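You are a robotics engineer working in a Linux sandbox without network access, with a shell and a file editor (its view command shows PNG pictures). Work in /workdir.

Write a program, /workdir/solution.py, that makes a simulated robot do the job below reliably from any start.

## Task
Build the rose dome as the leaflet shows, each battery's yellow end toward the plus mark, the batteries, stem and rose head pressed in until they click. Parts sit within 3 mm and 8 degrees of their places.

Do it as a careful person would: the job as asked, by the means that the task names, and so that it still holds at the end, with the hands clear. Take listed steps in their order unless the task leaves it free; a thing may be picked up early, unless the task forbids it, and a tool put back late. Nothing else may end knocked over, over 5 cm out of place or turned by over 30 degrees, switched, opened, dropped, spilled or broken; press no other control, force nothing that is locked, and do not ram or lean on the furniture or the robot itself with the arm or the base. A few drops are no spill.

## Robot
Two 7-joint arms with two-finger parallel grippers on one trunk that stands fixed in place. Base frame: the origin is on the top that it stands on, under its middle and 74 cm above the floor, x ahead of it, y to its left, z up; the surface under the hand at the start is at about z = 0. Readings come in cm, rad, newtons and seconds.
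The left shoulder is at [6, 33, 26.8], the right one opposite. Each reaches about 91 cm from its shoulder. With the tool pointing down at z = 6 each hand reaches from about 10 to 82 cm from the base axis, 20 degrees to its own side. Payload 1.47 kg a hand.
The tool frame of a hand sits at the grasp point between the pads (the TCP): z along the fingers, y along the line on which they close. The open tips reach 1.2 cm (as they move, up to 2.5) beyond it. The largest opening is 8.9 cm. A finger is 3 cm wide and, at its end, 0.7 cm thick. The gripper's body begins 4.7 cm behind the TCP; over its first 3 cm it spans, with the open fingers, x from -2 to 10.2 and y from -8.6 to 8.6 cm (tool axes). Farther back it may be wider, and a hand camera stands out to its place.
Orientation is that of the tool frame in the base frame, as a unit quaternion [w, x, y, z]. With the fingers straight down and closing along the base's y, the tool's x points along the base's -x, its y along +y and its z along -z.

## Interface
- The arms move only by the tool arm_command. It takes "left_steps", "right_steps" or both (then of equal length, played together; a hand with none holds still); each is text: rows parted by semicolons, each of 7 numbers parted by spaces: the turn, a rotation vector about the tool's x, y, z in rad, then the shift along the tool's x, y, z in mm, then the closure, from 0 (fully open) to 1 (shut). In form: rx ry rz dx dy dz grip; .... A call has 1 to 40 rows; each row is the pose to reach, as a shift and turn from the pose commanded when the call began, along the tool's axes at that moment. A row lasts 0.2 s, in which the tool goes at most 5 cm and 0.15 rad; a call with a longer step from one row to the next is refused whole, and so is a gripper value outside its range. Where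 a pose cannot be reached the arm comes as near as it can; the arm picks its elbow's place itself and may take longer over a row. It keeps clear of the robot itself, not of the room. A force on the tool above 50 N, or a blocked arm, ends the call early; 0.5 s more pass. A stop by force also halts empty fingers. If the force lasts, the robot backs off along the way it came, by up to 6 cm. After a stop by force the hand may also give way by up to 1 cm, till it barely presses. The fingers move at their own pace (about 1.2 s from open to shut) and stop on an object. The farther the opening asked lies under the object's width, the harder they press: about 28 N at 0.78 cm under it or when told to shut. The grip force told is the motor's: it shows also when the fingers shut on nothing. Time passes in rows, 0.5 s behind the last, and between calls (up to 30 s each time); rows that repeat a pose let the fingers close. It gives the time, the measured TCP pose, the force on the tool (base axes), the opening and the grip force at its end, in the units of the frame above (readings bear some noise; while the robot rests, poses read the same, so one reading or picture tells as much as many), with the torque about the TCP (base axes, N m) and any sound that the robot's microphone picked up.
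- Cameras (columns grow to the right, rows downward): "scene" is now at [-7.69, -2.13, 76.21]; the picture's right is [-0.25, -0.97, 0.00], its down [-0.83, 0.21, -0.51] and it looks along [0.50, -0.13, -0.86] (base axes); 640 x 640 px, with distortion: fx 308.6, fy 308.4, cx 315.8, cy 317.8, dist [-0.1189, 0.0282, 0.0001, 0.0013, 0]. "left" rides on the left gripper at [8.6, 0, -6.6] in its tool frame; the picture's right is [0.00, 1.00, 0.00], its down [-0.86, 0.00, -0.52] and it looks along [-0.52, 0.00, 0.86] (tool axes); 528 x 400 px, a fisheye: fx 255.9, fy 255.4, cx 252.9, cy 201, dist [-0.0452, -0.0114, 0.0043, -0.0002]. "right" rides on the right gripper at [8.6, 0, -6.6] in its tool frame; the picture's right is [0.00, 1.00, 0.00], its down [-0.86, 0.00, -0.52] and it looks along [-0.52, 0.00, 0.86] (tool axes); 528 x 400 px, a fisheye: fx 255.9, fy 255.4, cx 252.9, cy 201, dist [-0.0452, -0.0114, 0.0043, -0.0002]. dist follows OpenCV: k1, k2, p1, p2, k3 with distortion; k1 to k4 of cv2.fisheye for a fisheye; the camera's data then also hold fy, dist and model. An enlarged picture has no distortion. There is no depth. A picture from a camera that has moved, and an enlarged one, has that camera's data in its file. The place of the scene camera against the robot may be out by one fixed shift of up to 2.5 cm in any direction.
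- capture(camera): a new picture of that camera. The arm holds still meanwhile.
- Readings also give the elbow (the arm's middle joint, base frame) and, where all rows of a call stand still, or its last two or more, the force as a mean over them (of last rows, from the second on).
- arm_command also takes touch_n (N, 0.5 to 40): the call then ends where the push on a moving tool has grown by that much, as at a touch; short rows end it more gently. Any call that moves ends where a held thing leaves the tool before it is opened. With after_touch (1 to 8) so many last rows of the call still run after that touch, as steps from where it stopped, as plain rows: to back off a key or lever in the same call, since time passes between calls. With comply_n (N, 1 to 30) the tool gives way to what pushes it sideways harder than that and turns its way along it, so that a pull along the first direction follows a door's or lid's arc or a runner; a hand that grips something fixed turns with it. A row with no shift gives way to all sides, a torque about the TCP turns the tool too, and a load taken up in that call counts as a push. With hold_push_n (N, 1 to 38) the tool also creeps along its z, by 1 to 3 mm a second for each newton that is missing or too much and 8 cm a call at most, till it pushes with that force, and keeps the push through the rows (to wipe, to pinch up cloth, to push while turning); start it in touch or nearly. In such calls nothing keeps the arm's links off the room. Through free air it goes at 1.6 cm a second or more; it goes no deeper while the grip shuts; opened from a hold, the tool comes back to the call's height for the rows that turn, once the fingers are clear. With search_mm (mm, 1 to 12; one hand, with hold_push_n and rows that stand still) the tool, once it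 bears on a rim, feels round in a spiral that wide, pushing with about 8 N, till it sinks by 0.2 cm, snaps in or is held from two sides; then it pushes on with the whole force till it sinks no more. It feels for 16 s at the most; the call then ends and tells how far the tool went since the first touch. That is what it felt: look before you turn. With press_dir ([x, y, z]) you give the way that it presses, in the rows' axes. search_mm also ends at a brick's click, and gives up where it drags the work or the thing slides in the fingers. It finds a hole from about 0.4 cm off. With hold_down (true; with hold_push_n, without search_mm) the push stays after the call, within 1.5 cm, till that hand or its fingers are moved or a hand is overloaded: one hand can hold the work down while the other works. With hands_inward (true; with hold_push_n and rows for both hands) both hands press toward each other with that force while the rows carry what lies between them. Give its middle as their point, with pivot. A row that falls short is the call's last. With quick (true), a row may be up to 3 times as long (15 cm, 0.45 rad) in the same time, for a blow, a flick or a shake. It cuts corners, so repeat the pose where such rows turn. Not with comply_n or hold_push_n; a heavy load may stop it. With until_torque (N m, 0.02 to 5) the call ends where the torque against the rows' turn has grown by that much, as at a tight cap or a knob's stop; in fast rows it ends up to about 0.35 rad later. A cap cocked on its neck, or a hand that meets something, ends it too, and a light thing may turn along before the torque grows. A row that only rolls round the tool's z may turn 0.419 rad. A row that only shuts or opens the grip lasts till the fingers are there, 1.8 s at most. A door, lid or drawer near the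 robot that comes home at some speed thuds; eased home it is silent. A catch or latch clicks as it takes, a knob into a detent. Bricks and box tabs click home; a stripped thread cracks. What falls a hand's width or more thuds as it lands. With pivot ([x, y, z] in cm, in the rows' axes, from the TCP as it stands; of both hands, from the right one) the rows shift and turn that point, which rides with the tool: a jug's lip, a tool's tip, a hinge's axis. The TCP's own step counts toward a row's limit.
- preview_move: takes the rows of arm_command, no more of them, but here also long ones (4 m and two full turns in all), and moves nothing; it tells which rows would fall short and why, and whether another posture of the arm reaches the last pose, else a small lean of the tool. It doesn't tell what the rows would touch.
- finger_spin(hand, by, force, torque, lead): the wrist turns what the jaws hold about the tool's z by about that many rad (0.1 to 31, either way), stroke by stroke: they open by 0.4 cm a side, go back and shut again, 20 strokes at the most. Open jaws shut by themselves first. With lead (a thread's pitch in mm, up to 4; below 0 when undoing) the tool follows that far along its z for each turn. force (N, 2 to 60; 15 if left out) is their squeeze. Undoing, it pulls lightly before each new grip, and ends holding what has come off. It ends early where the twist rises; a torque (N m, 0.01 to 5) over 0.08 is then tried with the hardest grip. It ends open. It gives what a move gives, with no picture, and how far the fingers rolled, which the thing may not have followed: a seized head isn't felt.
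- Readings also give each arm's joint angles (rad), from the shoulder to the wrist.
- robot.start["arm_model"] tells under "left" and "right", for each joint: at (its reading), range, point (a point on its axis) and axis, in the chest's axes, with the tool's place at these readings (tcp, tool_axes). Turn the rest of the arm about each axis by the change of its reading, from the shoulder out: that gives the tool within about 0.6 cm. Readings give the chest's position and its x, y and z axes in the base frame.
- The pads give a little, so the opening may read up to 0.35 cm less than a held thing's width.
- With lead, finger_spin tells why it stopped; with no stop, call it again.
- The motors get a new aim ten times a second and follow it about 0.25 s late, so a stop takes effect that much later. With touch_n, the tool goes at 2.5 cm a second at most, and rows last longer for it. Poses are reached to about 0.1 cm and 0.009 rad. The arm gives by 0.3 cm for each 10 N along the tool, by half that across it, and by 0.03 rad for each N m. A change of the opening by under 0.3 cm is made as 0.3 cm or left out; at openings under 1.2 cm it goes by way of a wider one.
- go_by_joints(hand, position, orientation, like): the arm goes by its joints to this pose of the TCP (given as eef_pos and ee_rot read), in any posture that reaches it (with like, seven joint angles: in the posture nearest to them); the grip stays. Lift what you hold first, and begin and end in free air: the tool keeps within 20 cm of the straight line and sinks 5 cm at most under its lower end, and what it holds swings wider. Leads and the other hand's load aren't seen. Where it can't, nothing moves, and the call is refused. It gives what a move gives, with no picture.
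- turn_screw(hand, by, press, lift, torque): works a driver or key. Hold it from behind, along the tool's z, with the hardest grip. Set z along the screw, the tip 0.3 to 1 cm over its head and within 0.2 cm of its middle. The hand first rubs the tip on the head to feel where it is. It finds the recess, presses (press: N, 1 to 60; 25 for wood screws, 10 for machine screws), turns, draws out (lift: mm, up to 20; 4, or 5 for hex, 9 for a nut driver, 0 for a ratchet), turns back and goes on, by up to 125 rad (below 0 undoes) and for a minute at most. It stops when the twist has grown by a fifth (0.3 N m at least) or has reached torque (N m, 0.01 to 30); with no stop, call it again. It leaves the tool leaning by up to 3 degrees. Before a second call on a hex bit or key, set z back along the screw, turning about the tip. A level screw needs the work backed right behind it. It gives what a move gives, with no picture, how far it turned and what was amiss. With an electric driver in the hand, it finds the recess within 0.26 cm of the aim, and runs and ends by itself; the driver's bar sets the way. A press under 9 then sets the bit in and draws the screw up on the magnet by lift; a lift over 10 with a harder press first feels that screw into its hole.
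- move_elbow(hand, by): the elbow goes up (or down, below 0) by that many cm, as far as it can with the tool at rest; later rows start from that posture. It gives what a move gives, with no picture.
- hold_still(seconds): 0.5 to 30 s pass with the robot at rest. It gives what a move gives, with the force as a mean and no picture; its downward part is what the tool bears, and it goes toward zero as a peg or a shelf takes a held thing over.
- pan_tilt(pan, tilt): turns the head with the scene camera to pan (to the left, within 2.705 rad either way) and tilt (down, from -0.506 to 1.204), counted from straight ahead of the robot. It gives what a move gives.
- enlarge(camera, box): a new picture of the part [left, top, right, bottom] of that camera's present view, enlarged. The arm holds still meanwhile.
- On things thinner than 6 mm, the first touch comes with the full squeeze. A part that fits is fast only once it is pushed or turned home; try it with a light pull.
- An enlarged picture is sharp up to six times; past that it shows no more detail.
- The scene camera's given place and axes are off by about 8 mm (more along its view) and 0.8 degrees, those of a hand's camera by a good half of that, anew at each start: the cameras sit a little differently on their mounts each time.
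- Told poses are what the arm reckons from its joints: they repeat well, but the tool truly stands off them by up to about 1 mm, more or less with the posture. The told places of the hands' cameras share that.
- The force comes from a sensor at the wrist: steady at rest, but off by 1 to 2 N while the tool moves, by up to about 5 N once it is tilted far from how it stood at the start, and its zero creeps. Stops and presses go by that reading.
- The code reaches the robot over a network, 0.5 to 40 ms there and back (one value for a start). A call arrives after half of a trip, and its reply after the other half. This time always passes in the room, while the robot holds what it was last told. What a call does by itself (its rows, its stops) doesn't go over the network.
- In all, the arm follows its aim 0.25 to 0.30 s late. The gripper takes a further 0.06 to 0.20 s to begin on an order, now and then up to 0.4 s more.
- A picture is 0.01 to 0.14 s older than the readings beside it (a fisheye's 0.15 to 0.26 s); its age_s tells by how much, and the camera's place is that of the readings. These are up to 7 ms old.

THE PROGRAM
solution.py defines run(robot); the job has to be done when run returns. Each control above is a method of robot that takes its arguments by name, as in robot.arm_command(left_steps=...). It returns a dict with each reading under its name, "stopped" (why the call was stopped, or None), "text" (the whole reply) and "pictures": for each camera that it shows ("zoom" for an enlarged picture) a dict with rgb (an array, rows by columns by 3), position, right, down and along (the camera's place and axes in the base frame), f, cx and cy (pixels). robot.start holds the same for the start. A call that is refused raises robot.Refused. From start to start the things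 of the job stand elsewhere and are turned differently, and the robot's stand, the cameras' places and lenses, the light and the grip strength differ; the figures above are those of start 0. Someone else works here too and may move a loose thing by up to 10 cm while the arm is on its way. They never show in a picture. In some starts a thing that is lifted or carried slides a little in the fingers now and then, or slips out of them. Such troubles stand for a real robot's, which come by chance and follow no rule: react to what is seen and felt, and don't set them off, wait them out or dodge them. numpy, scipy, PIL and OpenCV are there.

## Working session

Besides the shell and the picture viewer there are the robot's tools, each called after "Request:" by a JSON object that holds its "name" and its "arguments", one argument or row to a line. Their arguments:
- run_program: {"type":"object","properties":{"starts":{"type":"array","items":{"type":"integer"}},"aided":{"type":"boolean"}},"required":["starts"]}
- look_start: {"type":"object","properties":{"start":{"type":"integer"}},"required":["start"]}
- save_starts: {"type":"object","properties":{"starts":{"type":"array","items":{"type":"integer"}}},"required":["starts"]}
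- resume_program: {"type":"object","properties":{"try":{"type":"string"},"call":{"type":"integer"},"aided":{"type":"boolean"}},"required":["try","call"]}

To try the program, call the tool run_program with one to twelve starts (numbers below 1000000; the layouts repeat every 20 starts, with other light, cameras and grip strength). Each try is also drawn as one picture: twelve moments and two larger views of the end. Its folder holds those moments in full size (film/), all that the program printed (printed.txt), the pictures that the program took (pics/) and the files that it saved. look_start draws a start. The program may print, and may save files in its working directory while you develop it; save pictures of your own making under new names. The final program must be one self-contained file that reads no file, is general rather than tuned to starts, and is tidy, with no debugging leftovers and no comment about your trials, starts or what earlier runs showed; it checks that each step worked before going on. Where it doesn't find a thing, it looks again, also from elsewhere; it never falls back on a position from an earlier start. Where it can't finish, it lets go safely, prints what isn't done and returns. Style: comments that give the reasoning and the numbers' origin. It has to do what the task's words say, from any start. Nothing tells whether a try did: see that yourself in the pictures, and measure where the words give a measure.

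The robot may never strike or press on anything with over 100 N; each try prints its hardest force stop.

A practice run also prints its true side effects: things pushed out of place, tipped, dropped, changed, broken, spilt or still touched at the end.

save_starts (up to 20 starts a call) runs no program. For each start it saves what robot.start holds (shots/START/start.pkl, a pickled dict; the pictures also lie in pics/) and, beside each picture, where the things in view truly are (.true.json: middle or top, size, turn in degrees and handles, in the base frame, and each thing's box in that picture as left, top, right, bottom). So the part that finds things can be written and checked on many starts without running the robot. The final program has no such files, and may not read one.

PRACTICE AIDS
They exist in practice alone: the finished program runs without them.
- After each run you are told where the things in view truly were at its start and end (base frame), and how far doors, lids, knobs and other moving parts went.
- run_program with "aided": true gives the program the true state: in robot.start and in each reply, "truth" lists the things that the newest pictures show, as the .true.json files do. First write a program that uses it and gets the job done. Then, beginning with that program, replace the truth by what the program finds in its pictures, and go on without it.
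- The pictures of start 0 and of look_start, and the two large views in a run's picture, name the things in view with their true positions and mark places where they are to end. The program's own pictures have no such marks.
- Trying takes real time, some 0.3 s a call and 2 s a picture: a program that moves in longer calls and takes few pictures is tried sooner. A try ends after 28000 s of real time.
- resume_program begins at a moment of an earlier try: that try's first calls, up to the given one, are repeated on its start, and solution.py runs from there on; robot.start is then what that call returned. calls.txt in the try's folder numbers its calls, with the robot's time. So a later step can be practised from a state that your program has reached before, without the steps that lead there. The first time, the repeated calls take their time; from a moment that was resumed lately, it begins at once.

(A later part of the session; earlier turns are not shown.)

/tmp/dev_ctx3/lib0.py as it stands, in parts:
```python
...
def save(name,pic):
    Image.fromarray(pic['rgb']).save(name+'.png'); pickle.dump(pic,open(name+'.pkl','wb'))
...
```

```bash
cd /workdir; python3 dev/sum.py runs/032*
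```

```text
## 032_start12
 tips right 1.0 free [-0.122, -0.038, -0.066] [-0.04  0.12 -0.04] tips left 1.0 free [-0.008, -0.078, 0.02] [ 0.1   0.22 -0.42]
battery: g.71 c1.44 R b.76z.03 h[-.06 .07 .].84 v.47 p5.3 *snap p5.2 i[-.04 -.06 -.03]t0.3 .67
battery: g.71 c1.44 L !SHORT <TROUBLE battery the left hand was stopped on its way: the pose is out of reach> v-.02
battery: g.60 c1.44 L !SHORT <TROUBLE battery the left hand was stopped on its way: the pose is out of reach> v-.01
battery: g.63 c1.44 L b.79z.03 h[-.19 -. -.].94 v.49 p9.5 *snap p8.9 !SHORT <TROUBLE battery the left hand was stopped on its way: the pose is out of reach> !SHORT
battery: <TROUBLE battery the battery is gone from where it was> <FIND battery> !refused <GAVE UP the battery is nowhere to be seen> <END 522.3>
## 032_start13
 tips right 1.0 free [-0.059, -0.031, -0.054] [ 0.2  -0.13 -0.3 ] tips left 1.0 free [-0.053, -0.09, 0.022] [-0.78  0.17  0.14]
battery: g.79 c1.44 L b.85z. h[-.15 -.08 -.01].87 v.48 p6.3 *snap p6.7 i[-.06 .03 .04]t1.0 .65
battery: g.65 c1.44 L b.79z-.04 h[-.07 -.13 .01].89 v.63 p7.3 *snap p7. i[-.06 .03 .02]t0.5 .55
cover: g.72 c2.48 L b.83z.06 h[-.07 .03 .02].91 v1.32 v-.08 i[. .01 -.08]t0.0 .66
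ring: g.00 c4.24 L b.69z-.05 h[-.13 -.01 -.19].68 v.1 i[-.03 .03 .02]t0.3 .00
stem: g.96 c0.6 L b.60z-.06 h[-.06 .01 .].89 v.17 p17.9 *snap p19.6 i[-.02 -.01 -.02]t0.0 .81
pair: g.63 c2.08 R b.45z-.04 h[.13 -.05 .01].53 v.02 i[.02 .06 .05]t0.6 .62
trio: g.66 c4.84 R b.40z-.24 h[-.22 .1 -.].51 v3.87 S[-.09 .18 .2] v.2 i[-.13 .02 .22]t2.4 .58
star: g.62 c3.45 L b.35z.11 h[-.33 .06 -.08].59 v1.62 v1.62 v1.61 v1.61 v1.62 v1.62 b.35z-.07 h[-.05 -.01 -.01].58 v1.77 S[-.09 .33 -.17] v-.17 i[.06 -.01 -.03]t1.3 .59
head: g.95 g.00 c5.01 L b.45z-.05 h[.17 .08 -.16].00 v.21 p3.9 *snap p7.3 i[-.2 -.48 .31]t0.0 .00
dome: g.49 c2.2 R <TROUBLE dome the base is gone from where it was> v-.01 <FIND base>
dome: g.43 c2.2 R <TROUBLE dome the base is gone from where it was> v.11 <FIND base>
dome: g.58 c2.16 R <TROUBLE dome the base is gone from where it was> v1.18 v1.18 v1.19 v1.19 v1.18 v1.17 <FIND base> <GAVE UP the base is nowhere to be seen> <END 1014.5>
## 032_start3
 tips right 1.0 free [-0.142, -0.041, -0.064] [-0.54 -0.02 -0.16] tips left 1.0 free [-0.034, -0.097, -0.002] [ 0.06 -0.13  0.3 ]
battery: g.75 c1.43 L b.76z-.06 h[.03 -.02 .01].82 v.53 p8.4 *snap p1.5 i[-.09 .09 .01]t0.3 .61
battery: g.79 c1.43 L b.78z-.07 h[-.08 .11 .].74 v.57 p9.8 *snap p11.1 i[-.09 -.03 .04]t0.3 .66
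cover: g.75 c2.35 L b.83z-.04 h[-.03 -.02 .02].85 v1.51 v.36 i[.04 .09 -.06]t0.0 .57
ring: g.98 c0.0 <TROUBLE light ring the fingers closed to 0.0 cm, which is not its width>
ring: <MOVED light ring [64.44 31.68 -0.08] [72.64 35.48 0. ]> g.86 c4.56 L b.77z-.04 h[-.18 .05 .].81 v-.04 i[.05 .01 .02]t0.3 .74
stem: g.96 c0.57 L b.54z-.11 h[-.21 -.01 -.].82 v1.41 S[-.6 .09 .11] v.12 p21.6 *snap p23.7 i[-.44 -.1 -.27]t0.0 .60
pair: g.61 c2.05 R b.47z.04 h[-.06 -.11 .01].63 v2.89 v-.07 i[.05 .03 -.01]t0.2 .58
trio: g.70 c4.91 L b.34z-.18 h[-.07 .14 .01].66 v.07 i[-.03 -.03 .05]t0.6 .59
star: g.49 c3.43 L b.35z-.21 h[-.1 -. .].61 v.02 i[-.02 -.1 .08]t0.5 .57
head: g.00 c5.48 L b.42z-.1 h[. -.09 -.13].00 v.28 p5. *snap p7.3 i[.47 .01 .3]t0.0 .00
dome: g.49 c2.16 R <TROUBLE dome the base is gone from where it was> v. <FIND base>
dome: g.43 c2.19 R <TROUBLE dome the base is gone from where it was> v-.01 <FIND base>
dome: g.65 c2.19 R <TROUBLE dome the base is gone from where it was> v.03 <FIND base>
dome: g.59 c2.16 R <TROUBLE dome the base is gone from where it was> v. <FIND base>
dome: g.58 c2.19 R <TROUBLE dome the base is gone from where it was> v-. <FIND base> <GAVE UP the dome would not go in> <END 1544.6>
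## 032_start5
 tips right 0.97 free [0.036, -0.005, -0.069] [ 0.09 -0.57  0.16] tips left 0.69 free [-0.02, -0.067, 0.184] [-0.08 -0.31  0.46]
battery: g.74 c0.0 <TROUBLE battery the fingers closed to 0.0 cm, which is not its width>
battery: <MOVED battery [40.71 4.29 -0.08] [32.21 6.04 0. ]> g.77 c1.44 L b.83z.04 h[-. -.06 .].80 v.51 p9.5 *snap p9.2 i[.05 .07 -.14]t0.3 .62
battery: g.77 c1.44 L b.78z-.01 h[. -.01 .].88 v.57 p31.8 *snap p35.7 i[.04 -. .11]t0.3 .62
cover: g.72 c2.45 L b.84z.02 h[.04 .02 .03].88 v-.13 i[. -.01 -.05]t0.0 .72
ring: g.00 c4.57 L b.61z-.09 h[-.09 -.01 .].68 v-.06 i[.03 -.11 .05]t0.1 .00
stem: g.93 c0.61 L b.57z-.07 h[-.05 .04 .].95 v1.29 S[-.2 .17 .16] v.16 p24.9 *snap p26. i[-.23 .04 .01]t0.0 .85
pair: g.62 c2.09 R b.46z-.16 h[.01 -.04 .].44 v.07 i[-.02 .05 .06]t3.4 .61
trio: g.65 <TROUBLE leaf trio the fingers met something on their way down>
trio: g.63 c4.82 L b.42z-.25 h[.19 .07 .01].50 v.24 i[.01 .03 .23]t3.0 .65
star: g.63 c3.46 R b.33z-.25 h[-.09 -.05 .].56 v.06 i[-.02 .04 .06]t0.1 .60
head: g.97 g.00 c4.97 *thud !TRAVEL R <TROUBLE rose head the rose head is gone from where it was> <FIND rose head>
head: g.98 g.98 c4.75 R b.36z-.2 h[.14 -.03 -.15].00 v.93 *snap S[.17 .11 .16] i[.43 .31 .46]t0.0 .00 <TROUBLE rose head it sits 0.7 cm and 0 degrees off its place>
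head: <TROUBLE rose head the rose head is gone from where it was> <FIND rose head> !refused !refused <GAVE UP the rose head is nowhere to be seen> <END 919.6>
## 032_start7
 tips right 0.73 free [-0.054, -0.053, 0.176] [0.11 0.2  0.63] tips left 1.0 free [-0.024, -0.089, 0.023] [-0.1  -0.26 -0.24]
battery: g.77 c1.45 L b.76z.06 h[-.05 -.07 .].80 v.44 p4.6 b.77z.04 h[-.01 .02 .01].86 v.5 p5.4 *snap p7.8 i[-.06 -.04 .04]t0.0 .59
battery: g.64 c0.0 <TROUBLE battery the fingers closed to 0.0 cm, which is not its width>
battery: <MOVED battery [61.92 25.25 -0.07] [68.92 24.75 0. ]> g.60 c1.45 L b.80z.03 h[-.12 -.04 -.].89 v.63 p12.6 *snap p8.6 i[.04 .05 -.]t0.8 .54
cover: g.74 c2.44 L b.85z.03 h[-.03 -.04 .02].85 v1.54 v-.09 i[-.03 .02 -.09]t0.0 .74
ring: g.99 c4.55 L b.70z-.04 h[-.04 -.01 .01].64 v-.08 i[.01 .01 -.01]t0.0 .00
stem: g.96 c0.61 L b.60z-.08 h[-.07 .01 .].95 v1.34 S[-.14 .07 .19] v.19 p22.4 *snap p23.3 i[-.13 . -.01]t0.0 .78
pair: g.49 c1.71 !refused *thud !STOP R <TROUBLE leaf pair the leaf pair is gone from where it was> <FIND leaf pair>
pair: g.51 c2.32 R b.41z.02 h[-.01 -.09 .].50 v5.47 S[-.1 -.24 3.79] v3.78 v3.75 v3.75 v3.74 v3.74 b.38z-.13 h[.02 -.03 .].53 v5.77 S[-.16 -.12 .71] v.26 i[-.15 .05 .11]t0.2 .67
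trio: g.62 c4.84 R b.38z-.14 h[.07 -.23 .01].62 v.06 i[.07 .05 .17]t0.6 .62
star: g.59 c3.45 R b.35z-.18 h[-. -.1 .01].48 v-.23 i[.05 -.03 .16]t0.2 .52
head: g.48 g.98 c4.99 R b.37z-.12 h[.06 -.02 -.08].00 *snap v.15 i[.48 .65 .74]t0.0 .00 <TROUBLE rose head it sits 1.1 cm and 0 degrees off its place>
head: <TROUBLE rose head the rose head is gone from where it was> <FIND rose head> !refused <GAVE UP the rose head is nowhere to be seen> <END 987.8>
## 032_start8
 tips right 0.97 free [0.043, -0.03, -0.021] [ 0.01 -0.3  -0.06] tips left 1.0 free [-0.066, -0.056, 0.003] [-0.23  0.43 -0.73]
battery: g.77 c1.44 L b.85z-.06 h[-.14 -.12 -.].66 v.56 p12.7 *snap p8.1 i[-.12 .01 .1]t0.1 .63
battery: g.86 c1.44 R b.81z-.04 h[-.23 .01 -.01].81 v.42 p8.7 *snap p6.1 i[.03 -.03 .02]t0.5 .61
cover: g.73 c2.48 L b.88z-.01 h[.01 -. .02].81 v-.09 i[-. .04 -.08]t0.0 .72
ring: g.00 c0.0 <TROUBLE light ring the fingers closed to 0.0 cm, which is not its width>
ring: <MOVED light ring [30.97 31.78 -0.14] [23.97 33.78 0. ]> !refused !SHORT g.78 c4.25 R b.89z-.12 h[-.06 -.05 -.02].58 v-.04 i[-.02 .1 .07]t0.1 .98
stem: g.96 c0.59 L b.60z-.1 h[-.07 .07 .].87 v.14 p21.2 *snap p22.8 i[.02 -.02 .04]t0.0 .79
pair: g.57 c2.07 L b.49z-.06 h[-.12 .06 -.].43 v.01 i[-.01 -.01 -.03]t1.8 .65
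trio: g.65 c4.77 L b.46z-.36 h[.07 .04 .01].64 v.21 i[.07 -.06 .28]t0.9 .66
star: g.59 c3.44 R b.42z-.26 h[-.08 -.01 .].49 v.04 i[.02 .03 .07]t1.1 .60
head: g.00 c5.03 R b.45z-.23 h[.2 -.01 .03].00 v.81 S[-.3 .17 .17] *snap v.04 i[-.7 .66 .73]t0.0 .00 <TROUBLE rose head it sits 1.2 cm and 0 degrees off its place>
head: <TROUBLE rose head the rose head is gone from where it was> <FIND rose head> !refused !refused <GAVE UP the rose head is nowhere to be seen> <END 895.9>
```

```bash
cd /workdir && grep -h -A1 "^SHORT" runs/032_start12/log.txt runs/032_start8/log.txt | grep SHORT | cut -c1-520; grep -h -B3 -A3 "HEARD.*thud" runs/032_start[57]/log.txt | cut -c1-330; grep -A12 "===== battery" runs/032_start7/log.txt | grep -A6 "^lowered" | head -5 | cut -c1-300;  grep -A20 "===== battery" runs/032_start7/log.txt | grep "press\|STOP" | head -4 | cut -c1-300; grep -h "^lowered\|^SEARCH" runs/032_start7/log.txt | sed -n 10,20p; grep -h "^lowered\|^SEARCH" runs/032_start13/log.txt | sed -n 11,20p | cut -c1-120
```

```text
SHORT [ 19.76 -17.34  10.46] [ 19.28 -17.86  10.23] [ 1.28  0.42  0.08  1.83 -0.2   1.04 -2.23] [2.61] [-0.4  0.4 -0.7] ['clock: 227.5', 'left hand out of reach, approached as far as the arm can: row 4 (row 4: the arm would meet the other arm; short by 0.7 cm and 0.0 rad)', "left joints allow a turn about the tool's z of: [0.873, -5.76]"]
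SHORT [ 19.53 -17.09  10.39] [ 19.25 -17.84  10.21] [ 1.29  0.41  0.09  1.85 -0.2   1.04  0.91] [2.57] [ 0.1 -0.1 -0.6] ['clock: 272.9', 'left hand out of reach, approached as far as the arm can: row 4 (row 4: the arm would meet the other arm; short by 0.9 cm and 0.0 rad)', "left joints allow a turn about the tool's z of: [4.363, -2.269]"]
SHORT [ 19.   -18.39  10.59] [ 18.62 -19.04  10.48] [ 1.29  0.56  0.04  1.6  -0.01  1.28  0.78] [2.45] [-0.3  0.  -0.4] ['clock: 335.5', 'left hand out of reach, approached as far as the arm can: row 4 (row 4: the arm would meet the other arm; short by 0.8 cm and 0.0 rad)', "left joints allow a turn about the tool's z of: [0.349, -1.396]"]
SHORT [ 19.01 -18.37  10.62] [ 19.42 -19.82  17.57] [ 1.29  0.56  0.04  1.6  -0.01  1.28  0.77] [2.47] [ 0.1  0.1 -0.3] ['clock: 337.5', 'left hand out of reach, approached as far as the arm can: row 1 (row 1: the arm would meet the other arm; short by 1.0 cm and 0.0 rad)', "left joints allow a turn about the tool's z of: [0.349, -1.396]"]
SHORT [20.82 30.39 10.12] [20.34 30.77  9.87] [ 1.44  0.63 -0.16  1.58  0.32  0.79  2.24] [1.81] [ 0.1  0.4 -0.2] ['clock: 350.2', 'right hand out of reach, approached as far as the arm can: row 23 (row 23: the arm would meet the other arm; short by 0.6 cm and 0.035 rad)', "right joints allow a turn about the tool's z of: [1.047, 0.0]"]
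  [059_take_head cpu 53]
gauge [21.73 12.67  2.46] moved [ 0.03  0.01 -0.  ] yaw -89.1 tilt 71.0 score 1.00
closed 4.97 27.2 off [ 0.01 -0.01 -0.01] F [ 0.4 -0.1  0. ]
HEARD thud
TRAVEL STOPPED right stopped (right hand): the held thing left the tool; the commanded pose is now the measured one [19.49  8.2  31.66] [19.33  6.82 33.17]
  [060_glance_base cpu 53]
glance base right [ 38.2  -12.04   0.  ] missing []
--
gauge [37.81 35.36  1.01] moved [-0.15 -0.12  0.01] yaw 38.2 tilt 0.0 score 0.49
closed 1.71 28.0 off [0.02 0.03 0.08] F [0.4 0.3 1.9]
refused right [35.65 33.65 10.91] [35.41 29.54 33.18] [ 1.2   0.79 -0.01  1.37 -0.33  0.64 -2.38] [ 1.1   0.56  0.04  1.08 -0.01  1.21 -0.04]
HEARD thud
STOP [36.71 33.08 17.37] [35.41 29.54 33.18] [ 1.27  0.72 -0.14  1.29 -0.11  0.8  -1.77] [7.67] stopped in row 8 (right hand): the held thing left the tool; the commanded pose is now the measured one
  [041_glance_base cpu 37]
glance base right [35.26 -5.54  0.  ] missing []
  press [38.56 -6.66  6.1 ] [-0.1 -2.1  2. ] 1.45
  press [38.56 -6.65  6.05] [-0.1 -2.2  5. ] 1.45
  press [38.51 -6.65  5.93] [-1.1 -2.8  6.8] 1.45
  press [38.53 -6.64  5.78] [-0.1 -2.3  8.5] 1.45
lowered [ 0.04 -0.1   5.47] F [-0.7 -0.9  0.4] M [-0.04, 0.06, 0.02] 2.03
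SEARCH [-0.1  -0.24  3.79]  stopped in row 3 (right hand): it sank and bears again, or is held from two sides; the commanded pose is now the measured one
lowered [-0.08 -0.24  3.78] F [0.1 0.6 0.6] M [-0.06, 0.03, 0.02] 2.03
lowered [-0.06 -0.24  3.75] F [-0.5  0.4  0.4] M [-0.12, 0.02, 0.01] 2.03
lowered [-0.06 -0.26  3.75] F [-0.1  0.5  0.5] M [-0.18, 0.02, 0.03] 2.03
lowered [-0.06 -0.27  3.74] F [-0.4  0.3  0.6] M [-0.14, 0.01, 0.03] 2.03
lowered [-0.06 -0.28  3.74] F [-0.4  0.2  0.6] M [-0.19, 0.01, 0.02] 2.03
lowered [0.07 0.02 5.77] F [ 0.1 -0.2  0.8] M [-0.01, 0.02, 0.01] 2.03
SEARCH [-0.16 -0.12  0.71]  None
lowered [-0.13 -0.14  0.26] F [ 0.6  2.2 -3.2] M [-0.07, 0.01, 0.0] 2.03
lowered [ 0.   -0.02  0.06] F [-0.5 -0.6  0.8] M [-0.02, 0.02, 0.0] 4.84
lowered [ 0.02 -0.05  1.62] F [0.2 0.3 0.7] M [0.06, 0.03, 0.0] 3.45
lowered [ 0.04 -0.03  1.62] F [0.1 0.2 0.6] M [0.06, 0.0, 0.01] 3.45
lowered [0.08 0.03 1.61] F [0.2 0.3 0.4] M [0.05, 0.0, 0.0] 3.45
lowered [ 0.09 -0.02  1.61] F [0.1 0.1 0.5] M [0.06, 0.0, 0.0] 3.45
lowered [ 0.13 -0.03  1.62] F [0.1 0.3 0.5] M [0.05, 0.0, 0.0] 3.45
lowered [ 0.15 -0.06  1.62] F [0.2 0.2 0.6] M [0.05, 0.01, 0.01] 3.45
lowered [0.03 0.01 1.77] F [0.1 0.1 0.9] M [0.04, 0.01, 0.01] 3.45
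SEARCH [-0.09  0.33 -0.17]  stopped in row 3 (left hand): it sank and bears again, or is held from two sides; the comman
lowered [-0.09  0.32 -0.17] F [-0.2  0.   1.1] M [0.07, 0.01, 0.01] 3.45
lowered [-0.06 -0.05  0.21] F [ 0.2 -0.5  2.1] M [-0.06, 0.08, 0.05] 4.88
```

```bash
cd /workdir && python3 - <<'E'
from PIL import Image
import numpy as np,glob
g=lambda p,k=0: sorted(glob.glob('runs/032_start'+p))[k]
fs=[g('5/s*tips*',1),g('7/s*tips*',0),g('13/s*glance_base*',-1),g('3/s*glance_base*',-1),g('7/s*glance_pair*',-1),g('5/s*glance_head*',1)]
ims=[np.array(Image.open(f).resize((440,440))) for f in fs]
Image.fromarray(np.vstack([np.hstack(ims[i:i+3]) for i in range(0,len(ims),3)])).save('/tmp/a.png')
E
```

```text
(no output)
```

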